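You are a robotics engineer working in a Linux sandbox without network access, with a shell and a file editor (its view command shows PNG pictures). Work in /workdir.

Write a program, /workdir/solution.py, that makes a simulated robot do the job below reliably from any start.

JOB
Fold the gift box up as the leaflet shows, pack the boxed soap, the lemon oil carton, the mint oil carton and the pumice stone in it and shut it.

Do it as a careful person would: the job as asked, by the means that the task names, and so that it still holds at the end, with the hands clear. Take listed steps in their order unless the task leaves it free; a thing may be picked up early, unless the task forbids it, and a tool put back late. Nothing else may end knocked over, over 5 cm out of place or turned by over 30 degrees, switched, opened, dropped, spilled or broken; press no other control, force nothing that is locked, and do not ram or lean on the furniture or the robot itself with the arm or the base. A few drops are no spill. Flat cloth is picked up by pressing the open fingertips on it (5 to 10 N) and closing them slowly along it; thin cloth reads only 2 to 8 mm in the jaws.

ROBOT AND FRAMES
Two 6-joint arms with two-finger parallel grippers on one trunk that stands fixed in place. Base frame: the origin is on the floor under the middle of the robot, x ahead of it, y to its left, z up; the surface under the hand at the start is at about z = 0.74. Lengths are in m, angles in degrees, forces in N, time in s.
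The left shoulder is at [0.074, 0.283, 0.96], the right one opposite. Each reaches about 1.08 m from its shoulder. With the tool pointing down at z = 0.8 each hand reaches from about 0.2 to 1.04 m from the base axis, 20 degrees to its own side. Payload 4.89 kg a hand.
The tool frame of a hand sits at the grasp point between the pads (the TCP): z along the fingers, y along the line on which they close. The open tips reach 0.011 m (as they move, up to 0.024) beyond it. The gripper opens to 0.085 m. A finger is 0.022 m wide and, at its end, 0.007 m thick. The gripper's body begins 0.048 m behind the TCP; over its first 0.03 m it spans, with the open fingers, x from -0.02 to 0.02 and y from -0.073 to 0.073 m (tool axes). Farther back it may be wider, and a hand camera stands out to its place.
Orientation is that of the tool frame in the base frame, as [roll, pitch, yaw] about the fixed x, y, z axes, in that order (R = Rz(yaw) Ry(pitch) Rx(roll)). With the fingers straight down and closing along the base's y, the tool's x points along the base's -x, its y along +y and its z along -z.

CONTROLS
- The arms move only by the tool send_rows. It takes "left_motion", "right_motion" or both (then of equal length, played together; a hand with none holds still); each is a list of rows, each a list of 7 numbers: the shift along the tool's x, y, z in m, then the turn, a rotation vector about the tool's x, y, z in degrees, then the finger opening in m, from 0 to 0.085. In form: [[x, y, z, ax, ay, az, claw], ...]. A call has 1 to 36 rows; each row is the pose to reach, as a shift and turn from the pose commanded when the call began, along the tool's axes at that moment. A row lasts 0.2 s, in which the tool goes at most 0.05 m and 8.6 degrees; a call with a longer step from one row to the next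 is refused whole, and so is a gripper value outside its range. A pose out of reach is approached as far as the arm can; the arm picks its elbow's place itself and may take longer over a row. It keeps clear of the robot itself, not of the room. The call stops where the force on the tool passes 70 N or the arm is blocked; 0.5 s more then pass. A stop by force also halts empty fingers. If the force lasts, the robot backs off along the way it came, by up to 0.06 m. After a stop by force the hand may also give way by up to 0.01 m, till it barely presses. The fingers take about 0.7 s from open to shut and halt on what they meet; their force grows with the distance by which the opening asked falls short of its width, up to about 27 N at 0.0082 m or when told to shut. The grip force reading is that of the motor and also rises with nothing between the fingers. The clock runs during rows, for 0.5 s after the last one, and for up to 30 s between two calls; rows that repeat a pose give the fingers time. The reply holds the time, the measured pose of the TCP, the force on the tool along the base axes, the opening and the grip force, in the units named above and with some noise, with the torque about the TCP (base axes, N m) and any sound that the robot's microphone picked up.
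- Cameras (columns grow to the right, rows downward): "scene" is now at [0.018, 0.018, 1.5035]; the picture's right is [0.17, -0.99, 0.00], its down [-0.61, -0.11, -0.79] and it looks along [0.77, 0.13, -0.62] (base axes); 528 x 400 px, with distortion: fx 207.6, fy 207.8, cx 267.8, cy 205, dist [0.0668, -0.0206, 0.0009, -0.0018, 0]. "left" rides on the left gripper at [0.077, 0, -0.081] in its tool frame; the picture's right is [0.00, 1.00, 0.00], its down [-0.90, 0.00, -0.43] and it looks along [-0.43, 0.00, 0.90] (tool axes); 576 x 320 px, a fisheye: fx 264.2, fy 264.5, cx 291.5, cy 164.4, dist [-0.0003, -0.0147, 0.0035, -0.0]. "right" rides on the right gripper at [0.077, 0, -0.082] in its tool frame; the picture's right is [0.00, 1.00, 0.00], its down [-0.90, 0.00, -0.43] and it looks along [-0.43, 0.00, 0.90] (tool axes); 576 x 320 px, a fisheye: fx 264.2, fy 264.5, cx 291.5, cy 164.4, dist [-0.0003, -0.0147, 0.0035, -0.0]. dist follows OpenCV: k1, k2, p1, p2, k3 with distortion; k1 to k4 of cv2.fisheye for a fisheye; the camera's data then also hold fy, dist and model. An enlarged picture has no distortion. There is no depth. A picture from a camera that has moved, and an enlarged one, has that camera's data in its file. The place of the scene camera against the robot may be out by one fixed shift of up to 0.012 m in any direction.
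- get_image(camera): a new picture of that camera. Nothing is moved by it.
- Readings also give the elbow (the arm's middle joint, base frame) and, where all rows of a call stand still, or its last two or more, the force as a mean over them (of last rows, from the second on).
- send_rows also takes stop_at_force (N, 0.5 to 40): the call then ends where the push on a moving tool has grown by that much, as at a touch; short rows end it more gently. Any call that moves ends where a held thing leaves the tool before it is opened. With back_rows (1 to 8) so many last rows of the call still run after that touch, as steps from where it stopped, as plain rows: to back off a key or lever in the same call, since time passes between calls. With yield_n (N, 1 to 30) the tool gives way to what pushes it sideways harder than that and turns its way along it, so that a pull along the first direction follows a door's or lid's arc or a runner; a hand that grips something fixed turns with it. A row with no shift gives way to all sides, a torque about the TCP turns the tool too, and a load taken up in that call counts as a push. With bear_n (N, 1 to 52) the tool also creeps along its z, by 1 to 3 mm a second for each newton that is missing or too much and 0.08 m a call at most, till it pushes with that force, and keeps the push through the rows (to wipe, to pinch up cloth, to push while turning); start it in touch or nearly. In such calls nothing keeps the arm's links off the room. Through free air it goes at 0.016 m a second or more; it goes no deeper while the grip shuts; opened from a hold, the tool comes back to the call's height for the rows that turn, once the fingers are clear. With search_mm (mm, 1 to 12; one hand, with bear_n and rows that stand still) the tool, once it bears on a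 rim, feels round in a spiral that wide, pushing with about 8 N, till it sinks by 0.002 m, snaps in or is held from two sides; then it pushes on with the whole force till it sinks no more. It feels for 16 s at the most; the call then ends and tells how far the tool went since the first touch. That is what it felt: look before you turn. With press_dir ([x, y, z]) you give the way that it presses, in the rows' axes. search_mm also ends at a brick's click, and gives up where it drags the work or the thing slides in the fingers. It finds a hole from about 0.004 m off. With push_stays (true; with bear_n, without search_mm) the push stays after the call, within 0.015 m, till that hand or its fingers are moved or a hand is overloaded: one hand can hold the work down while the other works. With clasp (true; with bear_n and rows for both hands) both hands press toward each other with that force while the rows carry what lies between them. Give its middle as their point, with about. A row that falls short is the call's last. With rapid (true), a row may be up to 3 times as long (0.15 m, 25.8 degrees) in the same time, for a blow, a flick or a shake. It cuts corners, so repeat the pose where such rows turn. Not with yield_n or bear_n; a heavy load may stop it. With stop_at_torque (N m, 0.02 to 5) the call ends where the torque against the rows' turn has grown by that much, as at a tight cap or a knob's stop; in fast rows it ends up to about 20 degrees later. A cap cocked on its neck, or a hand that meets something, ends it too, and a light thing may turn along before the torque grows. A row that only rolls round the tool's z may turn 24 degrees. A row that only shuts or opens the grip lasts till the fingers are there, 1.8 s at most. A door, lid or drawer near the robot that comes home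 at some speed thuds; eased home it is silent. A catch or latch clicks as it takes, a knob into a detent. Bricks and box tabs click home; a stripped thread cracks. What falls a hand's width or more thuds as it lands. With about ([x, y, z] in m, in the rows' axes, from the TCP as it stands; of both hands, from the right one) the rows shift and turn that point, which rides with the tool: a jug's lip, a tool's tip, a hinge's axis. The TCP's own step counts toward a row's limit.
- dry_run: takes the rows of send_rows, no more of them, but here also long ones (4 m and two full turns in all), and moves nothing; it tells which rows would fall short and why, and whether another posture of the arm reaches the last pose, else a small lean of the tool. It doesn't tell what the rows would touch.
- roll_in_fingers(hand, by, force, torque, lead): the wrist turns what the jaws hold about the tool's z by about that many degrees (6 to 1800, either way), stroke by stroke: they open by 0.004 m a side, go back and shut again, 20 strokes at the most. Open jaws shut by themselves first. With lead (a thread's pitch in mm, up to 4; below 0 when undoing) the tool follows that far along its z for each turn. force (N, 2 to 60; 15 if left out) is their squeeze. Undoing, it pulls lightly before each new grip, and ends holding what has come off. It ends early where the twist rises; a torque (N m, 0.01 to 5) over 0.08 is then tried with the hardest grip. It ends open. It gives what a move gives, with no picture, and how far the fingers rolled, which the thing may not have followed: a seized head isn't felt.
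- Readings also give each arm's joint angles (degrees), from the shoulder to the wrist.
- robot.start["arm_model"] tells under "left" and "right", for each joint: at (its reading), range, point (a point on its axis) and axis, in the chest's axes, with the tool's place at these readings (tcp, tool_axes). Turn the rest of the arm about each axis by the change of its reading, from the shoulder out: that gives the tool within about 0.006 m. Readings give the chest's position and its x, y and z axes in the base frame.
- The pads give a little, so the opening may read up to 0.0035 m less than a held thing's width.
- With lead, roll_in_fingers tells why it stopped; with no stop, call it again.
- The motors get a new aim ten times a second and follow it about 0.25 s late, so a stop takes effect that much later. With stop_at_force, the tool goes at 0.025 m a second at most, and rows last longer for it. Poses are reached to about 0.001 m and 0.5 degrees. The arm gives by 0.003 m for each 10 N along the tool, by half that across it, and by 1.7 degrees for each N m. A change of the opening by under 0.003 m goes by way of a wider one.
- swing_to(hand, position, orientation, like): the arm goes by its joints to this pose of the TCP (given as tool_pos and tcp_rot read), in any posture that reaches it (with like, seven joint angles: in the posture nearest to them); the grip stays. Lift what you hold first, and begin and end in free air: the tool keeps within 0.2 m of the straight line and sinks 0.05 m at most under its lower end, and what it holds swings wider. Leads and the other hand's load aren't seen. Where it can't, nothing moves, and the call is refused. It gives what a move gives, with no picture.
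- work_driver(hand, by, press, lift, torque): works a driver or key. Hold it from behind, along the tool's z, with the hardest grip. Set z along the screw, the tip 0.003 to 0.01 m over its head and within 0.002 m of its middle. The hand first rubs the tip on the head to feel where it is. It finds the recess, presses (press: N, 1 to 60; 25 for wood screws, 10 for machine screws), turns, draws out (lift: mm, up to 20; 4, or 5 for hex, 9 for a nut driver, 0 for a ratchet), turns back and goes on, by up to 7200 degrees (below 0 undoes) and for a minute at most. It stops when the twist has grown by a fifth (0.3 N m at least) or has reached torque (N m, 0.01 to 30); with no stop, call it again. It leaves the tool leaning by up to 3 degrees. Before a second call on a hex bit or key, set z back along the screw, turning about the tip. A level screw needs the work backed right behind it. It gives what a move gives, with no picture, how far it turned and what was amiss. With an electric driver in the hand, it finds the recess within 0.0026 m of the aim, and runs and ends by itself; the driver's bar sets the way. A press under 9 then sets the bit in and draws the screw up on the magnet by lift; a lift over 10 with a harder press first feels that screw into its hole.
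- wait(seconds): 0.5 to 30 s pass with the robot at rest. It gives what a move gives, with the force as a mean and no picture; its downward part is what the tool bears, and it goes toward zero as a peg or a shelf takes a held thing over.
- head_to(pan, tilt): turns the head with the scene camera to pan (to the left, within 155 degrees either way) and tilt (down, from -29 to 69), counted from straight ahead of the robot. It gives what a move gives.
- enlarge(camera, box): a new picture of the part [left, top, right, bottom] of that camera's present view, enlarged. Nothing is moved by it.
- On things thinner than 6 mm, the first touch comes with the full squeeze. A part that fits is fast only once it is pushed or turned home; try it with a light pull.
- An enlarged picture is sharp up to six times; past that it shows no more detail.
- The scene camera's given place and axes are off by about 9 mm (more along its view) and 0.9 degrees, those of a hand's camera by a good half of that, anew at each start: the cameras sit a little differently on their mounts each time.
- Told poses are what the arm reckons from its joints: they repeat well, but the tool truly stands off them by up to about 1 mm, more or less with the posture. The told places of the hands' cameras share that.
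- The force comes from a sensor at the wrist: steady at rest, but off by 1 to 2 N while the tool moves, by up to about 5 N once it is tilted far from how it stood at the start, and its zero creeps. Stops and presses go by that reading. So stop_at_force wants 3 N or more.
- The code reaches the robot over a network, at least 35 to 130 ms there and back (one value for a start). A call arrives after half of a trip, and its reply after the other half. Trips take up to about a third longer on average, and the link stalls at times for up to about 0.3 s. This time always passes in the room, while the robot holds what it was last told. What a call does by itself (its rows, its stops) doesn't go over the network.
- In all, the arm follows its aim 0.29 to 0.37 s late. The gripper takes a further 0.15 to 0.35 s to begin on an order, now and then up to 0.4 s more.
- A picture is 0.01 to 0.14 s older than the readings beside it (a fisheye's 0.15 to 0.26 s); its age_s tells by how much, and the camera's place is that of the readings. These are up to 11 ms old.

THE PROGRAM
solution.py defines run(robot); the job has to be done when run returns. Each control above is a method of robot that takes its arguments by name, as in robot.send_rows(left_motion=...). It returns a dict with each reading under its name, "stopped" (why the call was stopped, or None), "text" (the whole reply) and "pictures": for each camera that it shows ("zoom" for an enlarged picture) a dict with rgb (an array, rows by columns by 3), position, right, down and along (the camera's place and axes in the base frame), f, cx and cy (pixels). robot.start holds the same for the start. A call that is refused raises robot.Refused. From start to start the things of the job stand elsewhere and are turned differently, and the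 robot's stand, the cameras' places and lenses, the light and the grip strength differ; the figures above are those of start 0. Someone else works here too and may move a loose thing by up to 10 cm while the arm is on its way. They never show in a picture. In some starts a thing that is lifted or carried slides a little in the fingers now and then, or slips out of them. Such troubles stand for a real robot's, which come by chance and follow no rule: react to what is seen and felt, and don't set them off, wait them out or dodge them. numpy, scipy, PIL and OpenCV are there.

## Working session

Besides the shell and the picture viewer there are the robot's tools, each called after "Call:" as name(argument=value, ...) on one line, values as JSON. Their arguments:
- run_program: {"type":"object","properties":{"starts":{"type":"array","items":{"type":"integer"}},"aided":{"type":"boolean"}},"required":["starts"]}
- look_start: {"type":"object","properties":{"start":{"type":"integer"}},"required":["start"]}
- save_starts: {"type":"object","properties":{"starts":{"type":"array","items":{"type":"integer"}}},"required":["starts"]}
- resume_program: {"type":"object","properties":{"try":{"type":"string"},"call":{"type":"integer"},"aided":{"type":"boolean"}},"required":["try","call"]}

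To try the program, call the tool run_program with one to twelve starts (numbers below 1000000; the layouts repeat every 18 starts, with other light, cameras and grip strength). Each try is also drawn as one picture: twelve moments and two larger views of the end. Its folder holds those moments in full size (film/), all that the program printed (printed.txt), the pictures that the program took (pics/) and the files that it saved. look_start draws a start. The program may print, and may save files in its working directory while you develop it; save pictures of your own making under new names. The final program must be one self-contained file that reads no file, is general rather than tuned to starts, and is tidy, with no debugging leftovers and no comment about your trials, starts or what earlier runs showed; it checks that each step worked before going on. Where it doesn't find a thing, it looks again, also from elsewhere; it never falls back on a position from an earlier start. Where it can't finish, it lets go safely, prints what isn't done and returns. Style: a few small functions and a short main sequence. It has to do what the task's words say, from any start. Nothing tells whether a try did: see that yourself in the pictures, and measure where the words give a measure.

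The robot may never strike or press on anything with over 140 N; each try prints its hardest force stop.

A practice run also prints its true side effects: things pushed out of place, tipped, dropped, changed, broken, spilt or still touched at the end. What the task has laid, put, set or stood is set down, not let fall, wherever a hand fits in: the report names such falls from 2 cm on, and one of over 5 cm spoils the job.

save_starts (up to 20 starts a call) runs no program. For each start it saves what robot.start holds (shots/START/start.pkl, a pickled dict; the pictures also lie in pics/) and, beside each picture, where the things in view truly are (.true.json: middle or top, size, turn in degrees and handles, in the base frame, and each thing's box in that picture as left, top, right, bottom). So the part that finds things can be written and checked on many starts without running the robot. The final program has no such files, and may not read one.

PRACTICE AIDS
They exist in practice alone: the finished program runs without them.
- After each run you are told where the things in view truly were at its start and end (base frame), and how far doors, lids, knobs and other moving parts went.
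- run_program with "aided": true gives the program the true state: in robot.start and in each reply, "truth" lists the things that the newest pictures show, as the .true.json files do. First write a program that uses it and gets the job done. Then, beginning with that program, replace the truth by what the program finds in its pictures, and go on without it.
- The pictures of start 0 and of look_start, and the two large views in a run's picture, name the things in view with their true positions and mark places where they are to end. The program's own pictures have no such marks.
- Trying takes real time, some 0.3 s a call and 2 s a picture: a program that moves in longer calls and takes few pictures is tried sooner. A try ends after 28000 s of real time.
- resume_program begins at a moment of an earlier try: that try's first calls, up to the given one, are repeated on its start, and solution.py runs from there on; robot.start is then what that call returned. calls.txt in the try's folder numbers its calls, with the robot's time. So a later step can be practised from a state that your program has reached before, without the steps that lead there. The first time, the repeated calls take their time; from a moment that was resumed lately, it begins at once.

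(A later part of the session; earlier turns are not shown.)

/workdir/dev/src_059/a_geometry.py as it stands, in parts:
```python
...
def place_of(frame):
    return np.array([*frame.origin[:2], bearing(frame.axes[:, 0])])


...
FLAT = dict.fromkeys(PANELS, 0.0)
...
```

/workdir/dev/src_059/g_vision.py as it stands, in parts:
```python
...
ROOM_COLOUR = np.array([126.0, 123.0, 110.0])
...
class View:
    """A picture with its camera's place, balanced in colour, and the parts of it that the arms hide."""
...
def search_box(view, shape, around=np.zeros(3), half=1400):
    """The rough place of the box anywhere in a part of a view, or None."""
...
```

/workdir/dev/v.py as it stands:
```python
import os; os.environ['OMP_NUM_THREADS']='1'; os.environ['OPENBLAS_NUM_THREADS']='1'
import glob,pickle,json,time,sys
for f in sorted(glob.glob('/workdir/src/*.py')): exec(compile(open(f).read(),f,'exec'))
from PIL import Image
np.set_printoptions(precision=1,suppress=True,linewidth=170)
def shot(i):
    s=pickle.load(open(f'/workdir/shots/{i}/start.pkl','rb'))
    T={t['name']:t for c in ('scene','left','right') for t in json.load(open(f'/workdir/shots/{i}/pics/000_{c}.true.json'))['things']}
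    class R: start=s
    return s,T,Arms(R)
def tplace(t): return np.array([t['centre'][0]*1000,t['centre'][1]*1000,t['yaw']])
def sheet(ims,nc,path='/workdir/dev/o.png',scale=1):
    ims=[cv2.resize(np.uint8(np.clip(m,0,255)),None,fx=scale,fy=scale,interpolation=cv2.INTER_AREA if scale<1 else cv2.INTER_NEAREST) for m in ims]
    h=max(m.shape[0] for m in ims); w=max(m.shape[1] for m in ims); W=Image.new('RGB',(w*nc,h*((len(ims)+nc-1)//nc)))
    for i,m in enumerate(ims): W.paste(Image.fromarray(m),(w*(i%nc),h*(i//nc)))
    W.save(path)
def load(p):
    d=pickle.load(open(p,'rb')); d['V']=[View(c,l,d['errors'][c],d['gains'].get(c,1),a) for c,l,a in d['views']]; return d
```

```bash
cd /workdir; cat src/g_vision.py; head -30 runs/060_start38/log.txt | cut -c1-150; ls runs/060_start38/pics | head -20
```

```text
# ---------------------------------------------------------------- seeing

CARD_COLOUR = np.array([63.0, 122.0, 115.0])
ROOM_COLOUR = np.array([126.0, 123.0, 110.0])
GRAIN = 1.5
OUTLINES = {name: beads([(x, y, 0) for x, y in panel.outline], 9) for name, panel in PANELS.items()}


def disc(radius):
    return cv2.getStructuringElement(cv2.MORPH_ELLIPSE, (2 * radius + 1,) * 2)


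def morph(mask, operation, radius):
    return cv2.morphologyEx(mask.astype(np.uint8), operation, disc(radius)) > 0


def sample(image, pixels):
    return ndimage.map_coordinates(image, pixels[:, ::-1].T, order=1, mode="nearest")


def blobs(mask):
    """The connected parts of a mask, the largest first."""
    count, labels, stats, _ = cv2.connectedComponentsWithStats(mask.astype(np.uint8))
    return [labels == label for label in 1 + np.argsort(-stats[1:, cv2.CC_STAT_AREA])[:12]]


def shares(rgb):
    """Red, green and blue as parts of a pixel's brightness."""
    return np.moveaxis((rgb + 3) / (rgb + 3).sum(-1, keepdims=True), -1, 0)


def is_card(rgb):
    red, green, blue = shares(rgb)
    return (red < 0.275) & (blue - green < 0.06) & (green - blue < 0.10)


def is_wood(rgb):
    red, green, blue = shares(rgb)
    return (abs(red - blue - 0.185) < 0.06) & (abs(green - 0.34) < 0.016) & (rgb[..., 0] > 50)


def hidden_share(balls, eye, points):
    """For each of an arm's postures, the share of the points that it hides from the eye."""
    along = (balls - eye) @ unit(points - eye).T
    across = np.sum((balls - eye) ** 2, -1)[..., None] - along ** 2
    return (across < (BALL_RADII[:, None] + 20) ** 2).any(1).mean(1)


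def mount(values):
    """A small shift and turn of a camera."""
    return Frame(values[:3], turn(values[3:], 1))


class View:
    """A picture with its camera's place, balanced in colour, and the parts of it that the arms hide."""

    def __init__(self, camera, picture, error, gain, arms):
        self.camera, self.lens, self.arms = camera, picture, arms
        axes = np.column_stack([picture[axis] for axis in ("right", "down", "along")])
        self.told = Frame(1000 * np.array(picture["position"]) - Z * TABLE, Rotation.from_matrix(axes).as_matrix())
        self.place = self.told(mount(error))
        self.rgb = cv2.GaussianBlur(np.float32(picture["rgb"] * gain), (0, 0), 0.7)
        self.clear = self.unhidden()
        self.card = morph(is_card(self.rgb) & self.clear, cv2.MORPH_CLOSE, 2)

    def project(self, points):
        x, y, z = np.moveaxis(self.place.inverse()(points), -1, 0)
        lens, off_axis = self.lens, np.hypot(x, y) + 1e-9
        if lens.get("model") == "fisheye":
            angle = np.arctan2(off_axis, z)
            scale = angle * np.polyval([*lens["dist"][::-1], 1], np.minimum(angle, 1.5) ** 2) / off_axis
            x, y = x * scale, y * scale
        else:
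            x, y = x / np.maximum(z, 1), y / np.maximum(z, 1)
            if "dist" in lens:
                k1, k2, p1, p2, k3 = lens["dist"]
                square = np.minimum(x * x + y * y, 3)
                scale = np.polyval([k3, k2, k1, 1], square) + 2 * p1 * y + 2 * p2 * x
                x, y = x * scale + p2 * square, y * scale + p1 * square
        return np.stack([lens["cx"] + lens["f"] * x, lens["cy"] + lens.get("fy", lens["f"]) * y], axis=-1)

    def fill(self, polygons):
        """A mask of polygons in space."""
        mask = np.zeros(self.rgb.shape[:2], np.uint8)
        for polygon in polygons:
            cv2.fillPoly(mask, [np.int32(np.clip(self.project(polygon), -5000, 5000) * 8)], 1, shift=3)
        return mask > 0

    def unhidden(self):
        def ring(centre, radius):
            first = unit(np.cross(centre - self.place.origin, self.place.axes[:, 0]))
            second = unit(np.cross(centre - self.place.origin, first))
            return [centre + radius * (first * cos(angle) + second * sin(angle)) for angle in range(0, 360, 20)]
        rings = []
        for hand, balls in self.arms.items():
            radii = BALL_RADII[:4] + 3 if hand == self.camera else BALL_RADII + 14
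            rings += [ring(centre, radius) for centre, radius in zip(balls, radii)
                      if self.place.inverse()(centre)[2] > radius]
        clear = ~self.fill(rings) & morph(ndimage.binary_fill_holes(self.lens["rgb"].max(-1) > 6), cv2.MORPH_ERODE, 3)
        return cv2.erode(np.uint8(clear), disc(2), borderValue=0) > 0

    def plan_view(self, centre, half, step):
        """The picture laid on the level plane through `centre`: its colours, clear parts and points."""
        offsets = np.arange(-half, half, step)
        points = centre + np.stack([*np.meshgrid(offsets, offsets), np.zeros((len(offsets),) * 2)], axis=-1)
        pixels = np.float32(self.project(points))
        return (cv2.remap(self.rgb, pixels, None, cv2.INTER_LINEAR),
                cv2.remap(np.uint8(self.clear), pixels, None, cv2.INTER_NEAREST) > 0, points)

    def faces(self, box, shape):
        """For each panel, the outline of the face that is turned to the camera, on the flat blank."""
        frames, eye = fold(shape), box.inverse()(self.place.origin)
        return {name: outline + Z * CARD * (frames[name].inverse()(eye)[2] > 0) for name, outline in OUTLINES.items()}

    def silhouette(self, box, shape):
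        frames = fold(shape)
        mask = self.fill(box(frames[name](face)) for name, face in self.faces(box, shape).items())
        return morph(mask, cv2.MORPH_CLOSE, 2)

    def grain(self, box):
        """The size of a pixel at the box."""
        return np.linalg.norm(box.origin - self.place.origin) / self.lens["f"]

    def area(self, mask, box):
        """The size of the clear part of a mask, in square mm at the box."""
        return np.sum(mask & self.clear) * self.grain(box) ** 2

    def mismatch(self, box, shape):
        """The area by which the box so placed and folded differs from the picture."""
        return self.area(self.silhouette(box, shape) != self.card, box)

    def excess(self, box, shape):
        """The area of card that shows close round the box so placed and folded."""
        beyond = cv2.distanceTransform(np.uint8(~self.silhouette(box, shape)), cv2.DIST_L2, 5) * self.grain(box)
        return self.area(self.card & (beyond > 4) & (beyond < 24), box)

    def contour(self, box, shape):
        """For each panel, those points of its outline that bound the box in the clear part of the picture."""
        frames, edge = fold(shape), ~morph(self.silhouette(box, shape), cv2.MORPH_ERODE, 2) & self.clear
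        return {name: face[sample(np.float32(edge), self.project(box(frames[name](face)))) > 0.5]
                for name, face in self.faces(box, shape).items()}

    @cached_property
    def field(self):
        """The distance to the card's edge in pixels, at twice the picture's size; negative on the card."""
        rgb = cv2.resize(self.rgb, None, fx=2, fy=2)
        redness, card = rgb @ np.float32([2, -1, -1]), morph(is_card(rgb), cv2.MORPH_CLOSE, 4)
        halfway = (cv2.erode(redness, disc(6)) + cv2.dilate(redness, disc(6))) / 2
        card = morph(card, cv2.MORPH_ERODE, 2) | morph(card, cv2.MORPH_DILATE, 3) & (redness < halfway)
        card = np.uint8(morph(card, cv2.MORPH_CLOSE, 4))
        outside, inside = (cv2.distanceTransform(mask, cv2.DIST_L2, 5) for mask in (1 - card, card))
        return cv2.GaussianBlur(outside - inside, (0, 0), 1.5) / 2

    @cached_property
    def edges(self):
        """From 0 to 1, how much each pixel looks like a cut edge: a thin streak on the card or its contour."""
        red = np.log(self.rgb[..., 0] + 20)
        thin = cv2.morphologyEx(red, cv2.MORPH_CLOSE, disc(3)) - cv2.morphologyEx(red, cv2.MORPH_OPEN, disc(3))
        field = self.field[::2, ::2]
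        edges = np.maximum(np.minimum(thin / 0.25, 1) * (field < 2), abs(field) < 1.5) * self.clear
        return cv2.GaussianBlur(np.float32(edges), (0, 0), 1.5)

    def misses(self, contour, box, frames):
        points = np.vstack([frames[name](points) for name, points in contour.items()])
        return sample(self.field, 2 * self.project(box(points)) + 0.5)


def fit_card(views, model, values, spreads, scales):
    """Adjusts the values, from which `model` makes a box and its shape, till its contour fits the views."""
    def misses(values):
        box, shape = model(values)
        frames = fold(shape)
        return np.concatenate([view.misses(contour, box, frames) for view, contour in zip(views, contours)])

    expected = values = np.array(values, float)
    spreads = np.array(spreads, float)
    for scale in scales:
        contours = [view.contour(*model(values)) for view in views]
        miss = misses(values)
        slopes = np.array([misses(values + step) - miss for step in 0.05 * np.eye(len(values))]) / 0.05
        weighted = slopes / (1 + (miss / scale) ** 2) ** 2 / (2 * scale ** 2)
        values = values - np.linalg.solve(weighted @ slopes.T + np.diag(spreads ** -2.0),
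                                          weighted @ miss + (values - expected) / spreads ** 2)
    return values, np.mean(abs(misses(values)) < 2.5) if len(miss) > 30 else 0.0


def fit_box(views, box, shape):
    """The box's place and crease angles, and the part of its contour that fits."""
    def model(values):
        return on_table(*values[:3]), {**shape, **dict(zip(bent, values[3:]))}
    bent = [name for name, angle in shape.items() if abs(angle) > 3 or "ear" in name and shape[PANELS[name].parent] > 3]
    values, fitting = fit_card(views, model, [*place_of(box), *(shape[name] for name in bent)],
                               [20, 20, 8] + [4] * len(bent), (8, 4, 2, 1, 1))
    return *model(values), fitting


def ear_angle(views, box, shape, name):
    """An ear's angle, told by its cut edges, since its outline mostly lies against other card."""
    outline, angles = OUTLINES[name] + Z * CARD / 2, np.arange(-12, 112, 3)
    edge = outline[(abs(outline[:, 1]) > 80) & (abs(outline[:, 0]) > 100)]
    scores = [sum(sample(view.edges, view.project(box(fold({**shape, name: angle})[name](edge)))).mean()
                  for view in views) for angle in angles]
    return angles[np.argmax(scores)]


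def search_box(view, shape, around=np.zeros(3), half=1400):
    """The rough place of the box anywhere in a part of a view, or None."""
    _, _, points = view.plan_view(around, half, 6)
    on_card = sample(np.float32(view.card), view.project(points.reshape(-1, 3))).reshape(points.shape[:2]) > 0.5
    on_card &= view.place.inverse()(points)[..., 2] > 0.6 * np.linalg.norm(points - view.place.origin, axis=-1)

    def centred(blob, yaw):
        seen, middle = view.project(points[blob]).mean(0), points[blob].mean(0)
        slope = (view.project(middle + [X, Y]) - view.project(middle)).T
        drawn = np.argwhere(view.silhouette(on_table(*middle[:2], yaw), shape)).mean(0)[::-1]
        return on_table(*middle[:2] + np.linalg.solve(slope, seen - drawn), yaw)

    mismatch = partial(view.mismatch, shape=shape)
    guesses = [min((centred(blob, yaw) for yaw in range(first, first + 60, 10)), key=mismatch)
               for blob in blobs(morph(on_card, cv2.MORPH_OPEN, 3))[:2] for first in range(0, 360, 60)]
    fits = [fit_box([view], box, shape) for box in sorted(guesses, key=mismatch)[:6]]
    found = [(mismatch(box) * (1.2 - fitting), box) for box, _, fitting in fits if fitting > 0.75]
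    return min(found, key=lambda option: option[0], default=(0, None))[1]


def search_room(view, box):
    """The table's near edge and what stands on it, and the middle of the board with the goods."""
    rgb, clear, points = view.plan_view(box.origin, 900, 5)
    blank = sample(np.float32(view.silhouette(box, FLAT)), view.project(points.reshape(-1, 3))).reshape(clear.shape) > 0
    wood = blobs(morph(is_wood(rgb) & clear, cv2.MORPH_OPEN, 2) | blank)[0] & ~blank
    corners = cv2.boxPoints(cv2.minAreaRect(np.float32(points[wood][:, :2])))
    normal = max(unit(corners - np.roll(corners, 1, axis=0)), key=lambda side: side @ box.origin[:2])
    # The table's front face shows as a strip before its edge.
    offset = np.percentile(points[wood][:, :2] @ normal, 0.3) + 20
    table = cv2.fillConvexPoly(np.zeros(wood.shape, np.uint8), np.int32((corners - points[0, 0, :2]) / 5), 1)
    covered = morph(table, cv2.MORPH_ERODE, 10) & clear & ~is_wood(rgb) & ~morph(blank, cv2.MORPH_DILATE, 2)
    obstacles, board = [], None
    for blob in blobs(morph(morph(covered, cv2.MORPH_OPEN, 2), cv2.MORPH_CLOSE, 6)):
        if board is None and np.sum(is_good(rgb, "boxed soap")[blob]) > 20:
            blob = ndimage.binary_fill_holes(blob)
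            board, heights = points[blob].mean(0), [0, BOARD]
        else:
            blob, heights = blob & ~morph(blob, cv2.MORPH_ERODE, 2), range(0, 301, 20)
        obstacles += [points[::2, ::2][blob[::2, ::2]] + Z * height for height in heights]
    if board is None:
        raise Trouble("the board with the goods is not in sight")
    return Room(normal, offset, np.vstack(obstacles)), board + Z * BOARD


def filled(mask):
    """A mask with each of its parts made convex."""
    closed = np.uint8(morph(mask, cv2.MORPH_CLOSE, 3))
    outlines, _ = cv2.findContours(closed, cv2.RETR_EXTERNAL, cv2.CHAIN_APPROX_SIMPLE)
    hulls = np.zeros(mask.shape, np.uint8)
    for outline in outlines:
        cv2.fillConvexPoly(hulls, cv2.convexHull(outline), 1)
    return hulls > 0


def is_good(rgb, name):
    """The pixels that have the colour of one of the goods, labels included."""
    red, green, blue = shares(rgb)
    lit = rgb.sum(-1) > 110
    yellow = np.where(rgb[..., 0] > 200, 0.135, 0.2)
    colours = {"boxed soap": (red - green > 0.09) & (blue > green - 0.025),
               "lemon oil carton": (green - blue > yellow) & (red > green),
               "mint oil carton": (green - blue > 0.11) & (green - red > 0.13)}
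    cartons = {name: filled(colour & lit) for name, colour in colours.items()}
    if name in cartons:
        return cartons[name]
    grey = (abs(red - blue - 0.05) < 0.065) & (abs(red - green - 0.02) < 0.04) & lit
    return grey & ~morph(np.any(list(cartons.values()), axis=0), cv2.MORPH_DILATE, 3)


def edge_ways(image, faint):
    """Edges as complex numbers: twice their direction, and a size that nears 1 above a `faint` contrast."""
    slopes = np.atleast_3d(cv2.Sobel(image, -1, 1, 0) + 1j * cv2.Sobel(image, -1, 0, 1)) / 8
    return np.sum(slopes ** 2, -1) / (np.sum(abs(slopes) ** 2, -1) + faint ** 2)


def likeness(name, yaw, foot):
    """How a good looks laid on the level of its top, with its sides down to `foot`.  Its top counts twice."""
    offsets = GRAIN * np.arange(-45, 46)
    points, good = np.dstack(np.meshgrid(offsets, offsets)), GOODS[name]
    layers = []
    for part in np.linspace(0, 1, 9):
        beyond = abs((points - part * foot) @ turn(Z, yaw)[:2, :2]) - np.array(good.size[:2]) / 2 + good.rounding
        outside = np.linalg.norm(beyond.clip(0), axis=-1) - good.rounding + good.bulge * (2 * part - 1) ** 2
        layers.append(np.clip(0.5 - outside / GRAIN, 0, 1))
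    return layers[0] * (not good.bulge) + np.max(layers, axis=0)


def search_good(view, name, around, half, yaws):
    """The score and the frame of the best match for one of the goods near `around` and at its level."""
    height, eye = GOODS[name].size[2], view.place.origin - around
    rgb, clear, points = view.plan_view(around + Z * height, half, GRAIN)
    edges, colour = edge_ways(np.log(rgb + 20), 0.05) * clear, np.float32(is_good(rgb, name) & clear)
    found = []
    for yaw in yaws:
        look = likeness(name, yaw, eye[:2] * height / eye[2])
        outline = edge_ways(look, 0.3)
        scores = correlate(edges, outline, "same").real * correlate(colour, look, "same")
        found.append((scores.max() / abs(outline).sum() / look.sum(), yaw, points.reshape(-1, 3)[scores.argmax()]))
    score, yaw, middle = max(found, key=lambda option: option[0])
    return score, Frame(middle - Z * height, turn(Z, yaw))


class Eyes:
    """Takes pictures, and knows how each camera sits on its mount and tints what it sees."""

    def __init__(self, robot, arms):
        self.robot, self.arms = robot, arms
        self.errors = dict.fromkeys(("scene", *HANDS), np.zeros(6))
        self.gains, self.wide = {}, None
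        self.head = 1000 * np.array(robot.start["pictures"]["scene"]["position"]) - Z * TABLE

    def view(self, camera, picture=None):
        picture = picture or self.robot.get_image(camera=camera)["pictures"][camera]
        gain = self.gains.get(camera, ROOM_COLOUR / np.median(picture["rgb"], (0, 1)) if camera == "scene" else 1)
        return View(camera, picture, self.errors[camera], gain, {hand: self.arms.balls(hand) for hand in HANDS})

    def renewed(self, view):
        """The same picture, with what has been learnt of its camera since."""
        return View(view.camera, view.lens, self.errors[view.camera], self.gains.get(view.camera, 1), view.arms)

    def overview(self):
        self.wide = self.view("scene")
        return self.wide

    def close_up(self, points):
        """An enlarged picture from the scene camera that takes these points in."""
        pixels, size = self.wide.project(points), np.array(self.wide.rgb.shape[1::-1])
        half = size * min(0.5, max((np.ptp(pixels, axis=0) + 22) / size) / 2)
        middle = np.clip((pixels.min(0) + pixels.max(0)) / 2, half, size - half)
        reply = self.robot.enlarge(camera="scene", box=[int(edge) for edge in (*middle - half, *middle + half)])
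        return self.view("scene", reply["pictures"]["zoom"])

    def balanced(self, view, box):
        """The same picture, with its camera's tint taken out by the known colour of the card."""
        blank = morph(view.silhouette(box, FLAT), cv2.MORPH_ERODE, 3) & view.clear
        if blank.any() and view.camera not in self.gains:
            self.gains[view.camera] = CARD_COLOUR / np.median(view.lens["rgb"][blank], axis=0)
        return self.renewed(view)

    def calibrate(self, views, box):
        """Fits the flat blank's place and the errors of all mounts to views from several sides."""
        def model(values):
            self.errors = dict(zip(self.errors, values[3:].reshape(-1, 6)))
            for view in views:
                view.place = view.told(mount(self.errors[view.camera]))
            return on_table(*values[:3]), FLAT
        spreads = [60, 60, 5] + [9, 9, 12, 0.9, 0.9, 0.9] + [5, 5, 6, 0.5, 0.5, 0.5] * 2
        values, fitting = fit_card(views, model, [*place_of(box), *np.zeros(18)], spreads,
                                   (30, 20, 12, 8, 4, 2, 1, 1, 1))
        return model(values)[0], fitting
!! survey: the blank is not in sight
!! survey: the blank is not in sight
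!! survey: the blank is not in sight
     #18 33s n20 l -28.4 0.6 214.6 w85.1 F -0.3 0.3 -0.5    box -40.3 25.4 0.0
     #20 40s n31 l 46.6 316.4 269.8 w85.1 F -0.0 -0.5 0.2    box -40.3 25.4 0.0
     #21 45s n24 r -252.6 -197.2 268.9 w85.1 F -0.6 0.1 -0.7    box -40.3 25.4 0.0
  calibrated err -1.3 2.0 -0.2 fit 1.00 {'scene': '-4.4 16.7 17.0 -0.7 0.1 -1.0', 'left': '-1.3 1.5 -7.4 -0.1 -0.2 0.1', 'right': '3.8 1.7 13.2 0.1 0.
  good boxed soap scene True [0.68 0.76] err -1.9 2.4 0.0 z 9.0
  good lemon oil carton scene True [0.86 0.86] err -1.4 1.9 0.0 z 9.0
  good mint oil carton scene True [0.67 0.84] err -1.4 1.4 -1.0 z 9.0
  good pumice stone scene True [0.85 0.82] err -1.4 1.9 0.0 z 9.0
  room 0 583 3680
== #23 real 77 cpu 7 fold the left side 30 right 0 -9.7 -0.0 to -0 lean 28
     #24 52s n16 l 31.3 0.2 92.2 w0.0 F 0.9 0.8 2.1   ls=0 box -0.2 -2.4 0.0
  confirmed err -1.3 2.0 -0.2
     #26 56s n10 l -10.1 -0.3 14.5 w0.0 F 1.3 0.3 2.2   ls=0 box -0.2 -2.4 0.0
     #27 58s n5 l -10.0 -0.1 7.5 w0.0 F -1.0 2.8 12.9   ls=0 box -0.2 -2.4 0.0
     #28 62s n13 r -155.4 -1.3 86.9 w40.7 F 0.5 -0.9 0.4   ls=0 box -0.2 -2.4 0.0
     #29 63s n4 r -155.2 -0.9 7.6 w40.7 F 0.4 -0.2 0.9   ls=0 box -0.2 -2.4 0.0
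     #30 65s n4 r -155.8 -1.1 0.1 w40.7 F 0.4 -0.9 0.2 stopped in row 4 (right hand): the force on the tool changed by as much as was asked; the comma
     #31 66s n1 r -155.2 -1.1 0.4 w40.7 F -0.1 -0.7 -0.1   ls=0 box -0.2 -2.4 0.0
     #32 68s n11 r -147.2 -0.1 0.7 w40.7 F 0.3 -0.5 0.3 stopped in row 8 (right hand): the force on the tool changed by as much as was asked; the comm
     #33 70s n10 r -143.6 -0.4 4.7 w40.7 F -7.0 -0.7 -0.4   ls=10 box 2.7 -3.5 0.0
     #34 74s n11 r -119.4 -0.3 24.5 w40.7 F -4.9 2.0 -1.2   ls=57 box 3.5 -4.2 0.0
     #35 77s n12 r -74.4 -0.1 21.3 w41.1 F -2.9 0.4 4.0   ls=136 box 3.5 -4.2 0.0
     #36 82s n25 r -70.0 -0.4 16.1 w41.1 F -5.2 1.5 7.2   ls=147 box 3.5 -4.2 0.0
     #37 85s n9 r -128.2 -0.0 74.1 w40.7 F 0.3 0.5 -1.9   ls=84 box 3.5 -4.2 0.0
     #38 89s n13 r -251.1 -193.6 258.1 w85.1 F 1.0 0.4 -0.6   ls=84 box 3.5 -4.2 0.0
     #39 93s n17 l 46.6 311.2 248.5 w85.1 F 0.2 -0.6 0.2   ls=84 box 3.5 -4.2 0.0
  look #42 at 791.2 132.7 39.8 err -1.8 2.7 -0.2 fit 0.96 ls=84/84
000_left.json
000_left.png
000_right.json
000_right.png
000_scene.json
000_scene.png
004_scene.json
004_scene.png
008_scene.json
008_scene.png
013_scene.json
013_scene.png
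018_scene.json
018_scene.png
019_zoom.json
019_zoom.png
020_zoom.json
020_zoom.png
023_left.json
023_left.png
```

```bash
cd /workdir; python3 -c "
exec(open('dev/v.py').read())
sheet([np.array(Image.open(f'runs/060_start38/pics/{n}_scene.png').convert('RGB')) for n in ('000','004','013','018')],2)"
```

```text
(no output)
```

View /workdir/dev/o.png

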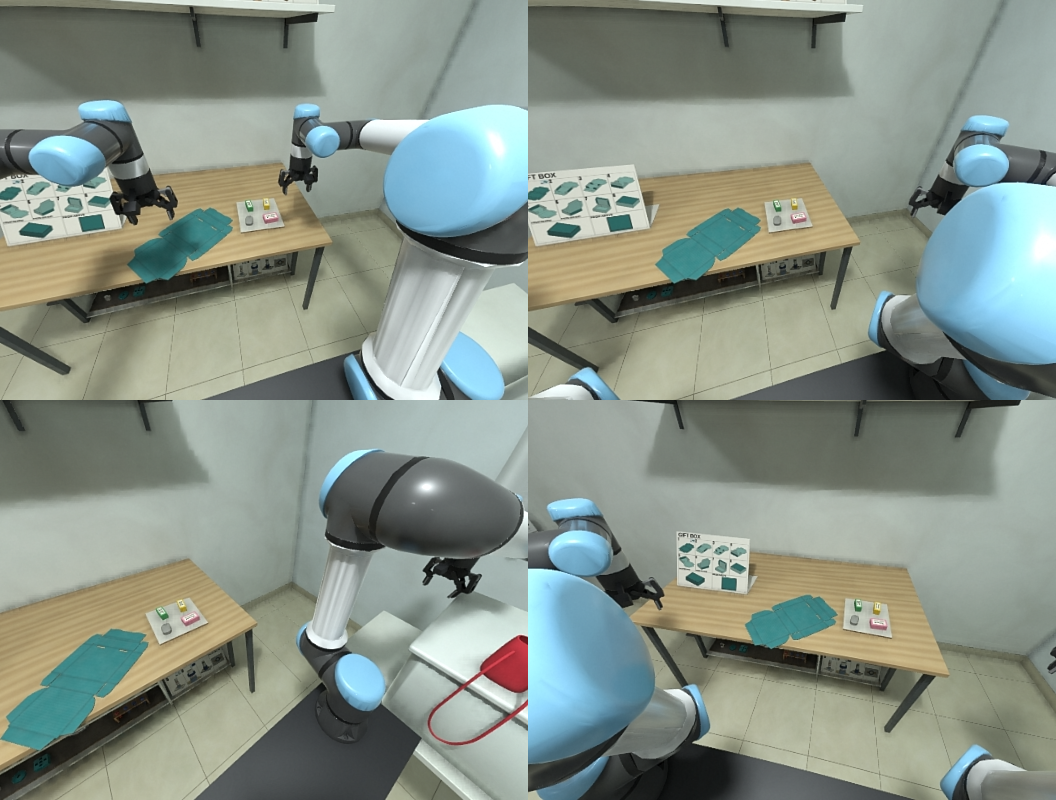

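```bash
cd /workdir; cat > /tmp/s3.py <<'EOF'
exec(open('/workdir/dev/v.py').read())
def getv(run,n):
    j=json.load(open(f'runs/{run}/pics/{n}_scene.json')); j['rgb']=np.array(Image.open(f'runs/{run}/pics/{n}_scene.png').convert('RGB'))
    return View('scene',j,np.zeros(6),ROOM_COLOUR/np.median(j['rgb'],(0,1)),{})
ims=[]
for n in ('004','008','013','018'):
    v=getv('060_start38',n); print(n,np.median(v.lens['rgb'],(0,1)))
    of=fit_box; L=[]
    def fit_box(*a):
        r=of(*a); L.append((place_of(a[1]),place_of(r[0]),round(r[2],2))); return r
    b=search_box(v,FLAT); fit_box=of; print(b and place_of(b)); [print('   ',l) for l in L[:3]]
    m=v.rgb.copy(); m[v.card]=(255,0,255); ims.append(m)
sheet(ims,2)
EOF
python3 /tmp/s3.py; grep -l "survey:" runs/05[19]*/log.txt runs/060*/log.txt
```

```text
004 [147. 159. 141.]
None
    (array([ 794.3,  209.5, -140. ]), array([ 784.3,  220.6, -138.4]), np.float64(0.59))
    (array([ 790.5,  199.8, -120. ]), array([ 779.3,  209.5, -125. ]), np.float64(0.47))
    (array([840.1, 115.6,  20. ]), array([848.9, 127.6,  26.3]), np.float64(0.56))
008 [146. 159. 139.]
None
    (array([ 795.1,  208.8, -140. ]), array([ 785.3,  220.8, -138.4]), np.float64(0.59))
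    (array([ 790.8,  199.1, -120. ]), array([ 780.1,  209. , -125. ]), np.float64(0.49))
    (array([856. , 116.5,  30. ]), array([849.8, 131.7,  35.6]), np.float64(0.72))
013 [150. 156. 139.]
None
    (array([ 808.5,  194.2, -140. ]), array([ 799.9,  205.9, -138.8]), np.float64(0.42))
    (array([869.2, 108.8,  30. ]), array([863. , 125.4,  33.7]), np.float64(0.5))
    (array([ 803.7,  188.4, -120. ]), array([ 795.9,  195.8, -124.4]), np.float64(0.4))
018 [141. 152. 136.]
None
    (array([ 777.9,  217.6, -140. ]), array([ 767.8,  227.8, -138.5]), np.float64(0.65))
    (array([ 773.7,  203.8, -120. ]), array([ 763.7,  215. , -126. ]), np.float64(0.53))
    (array([812.9, 134.8,  10. ]), array([819.2, 138.4,  22. ]), np.float64(0.53))
runs/060_start38/log.txt
```

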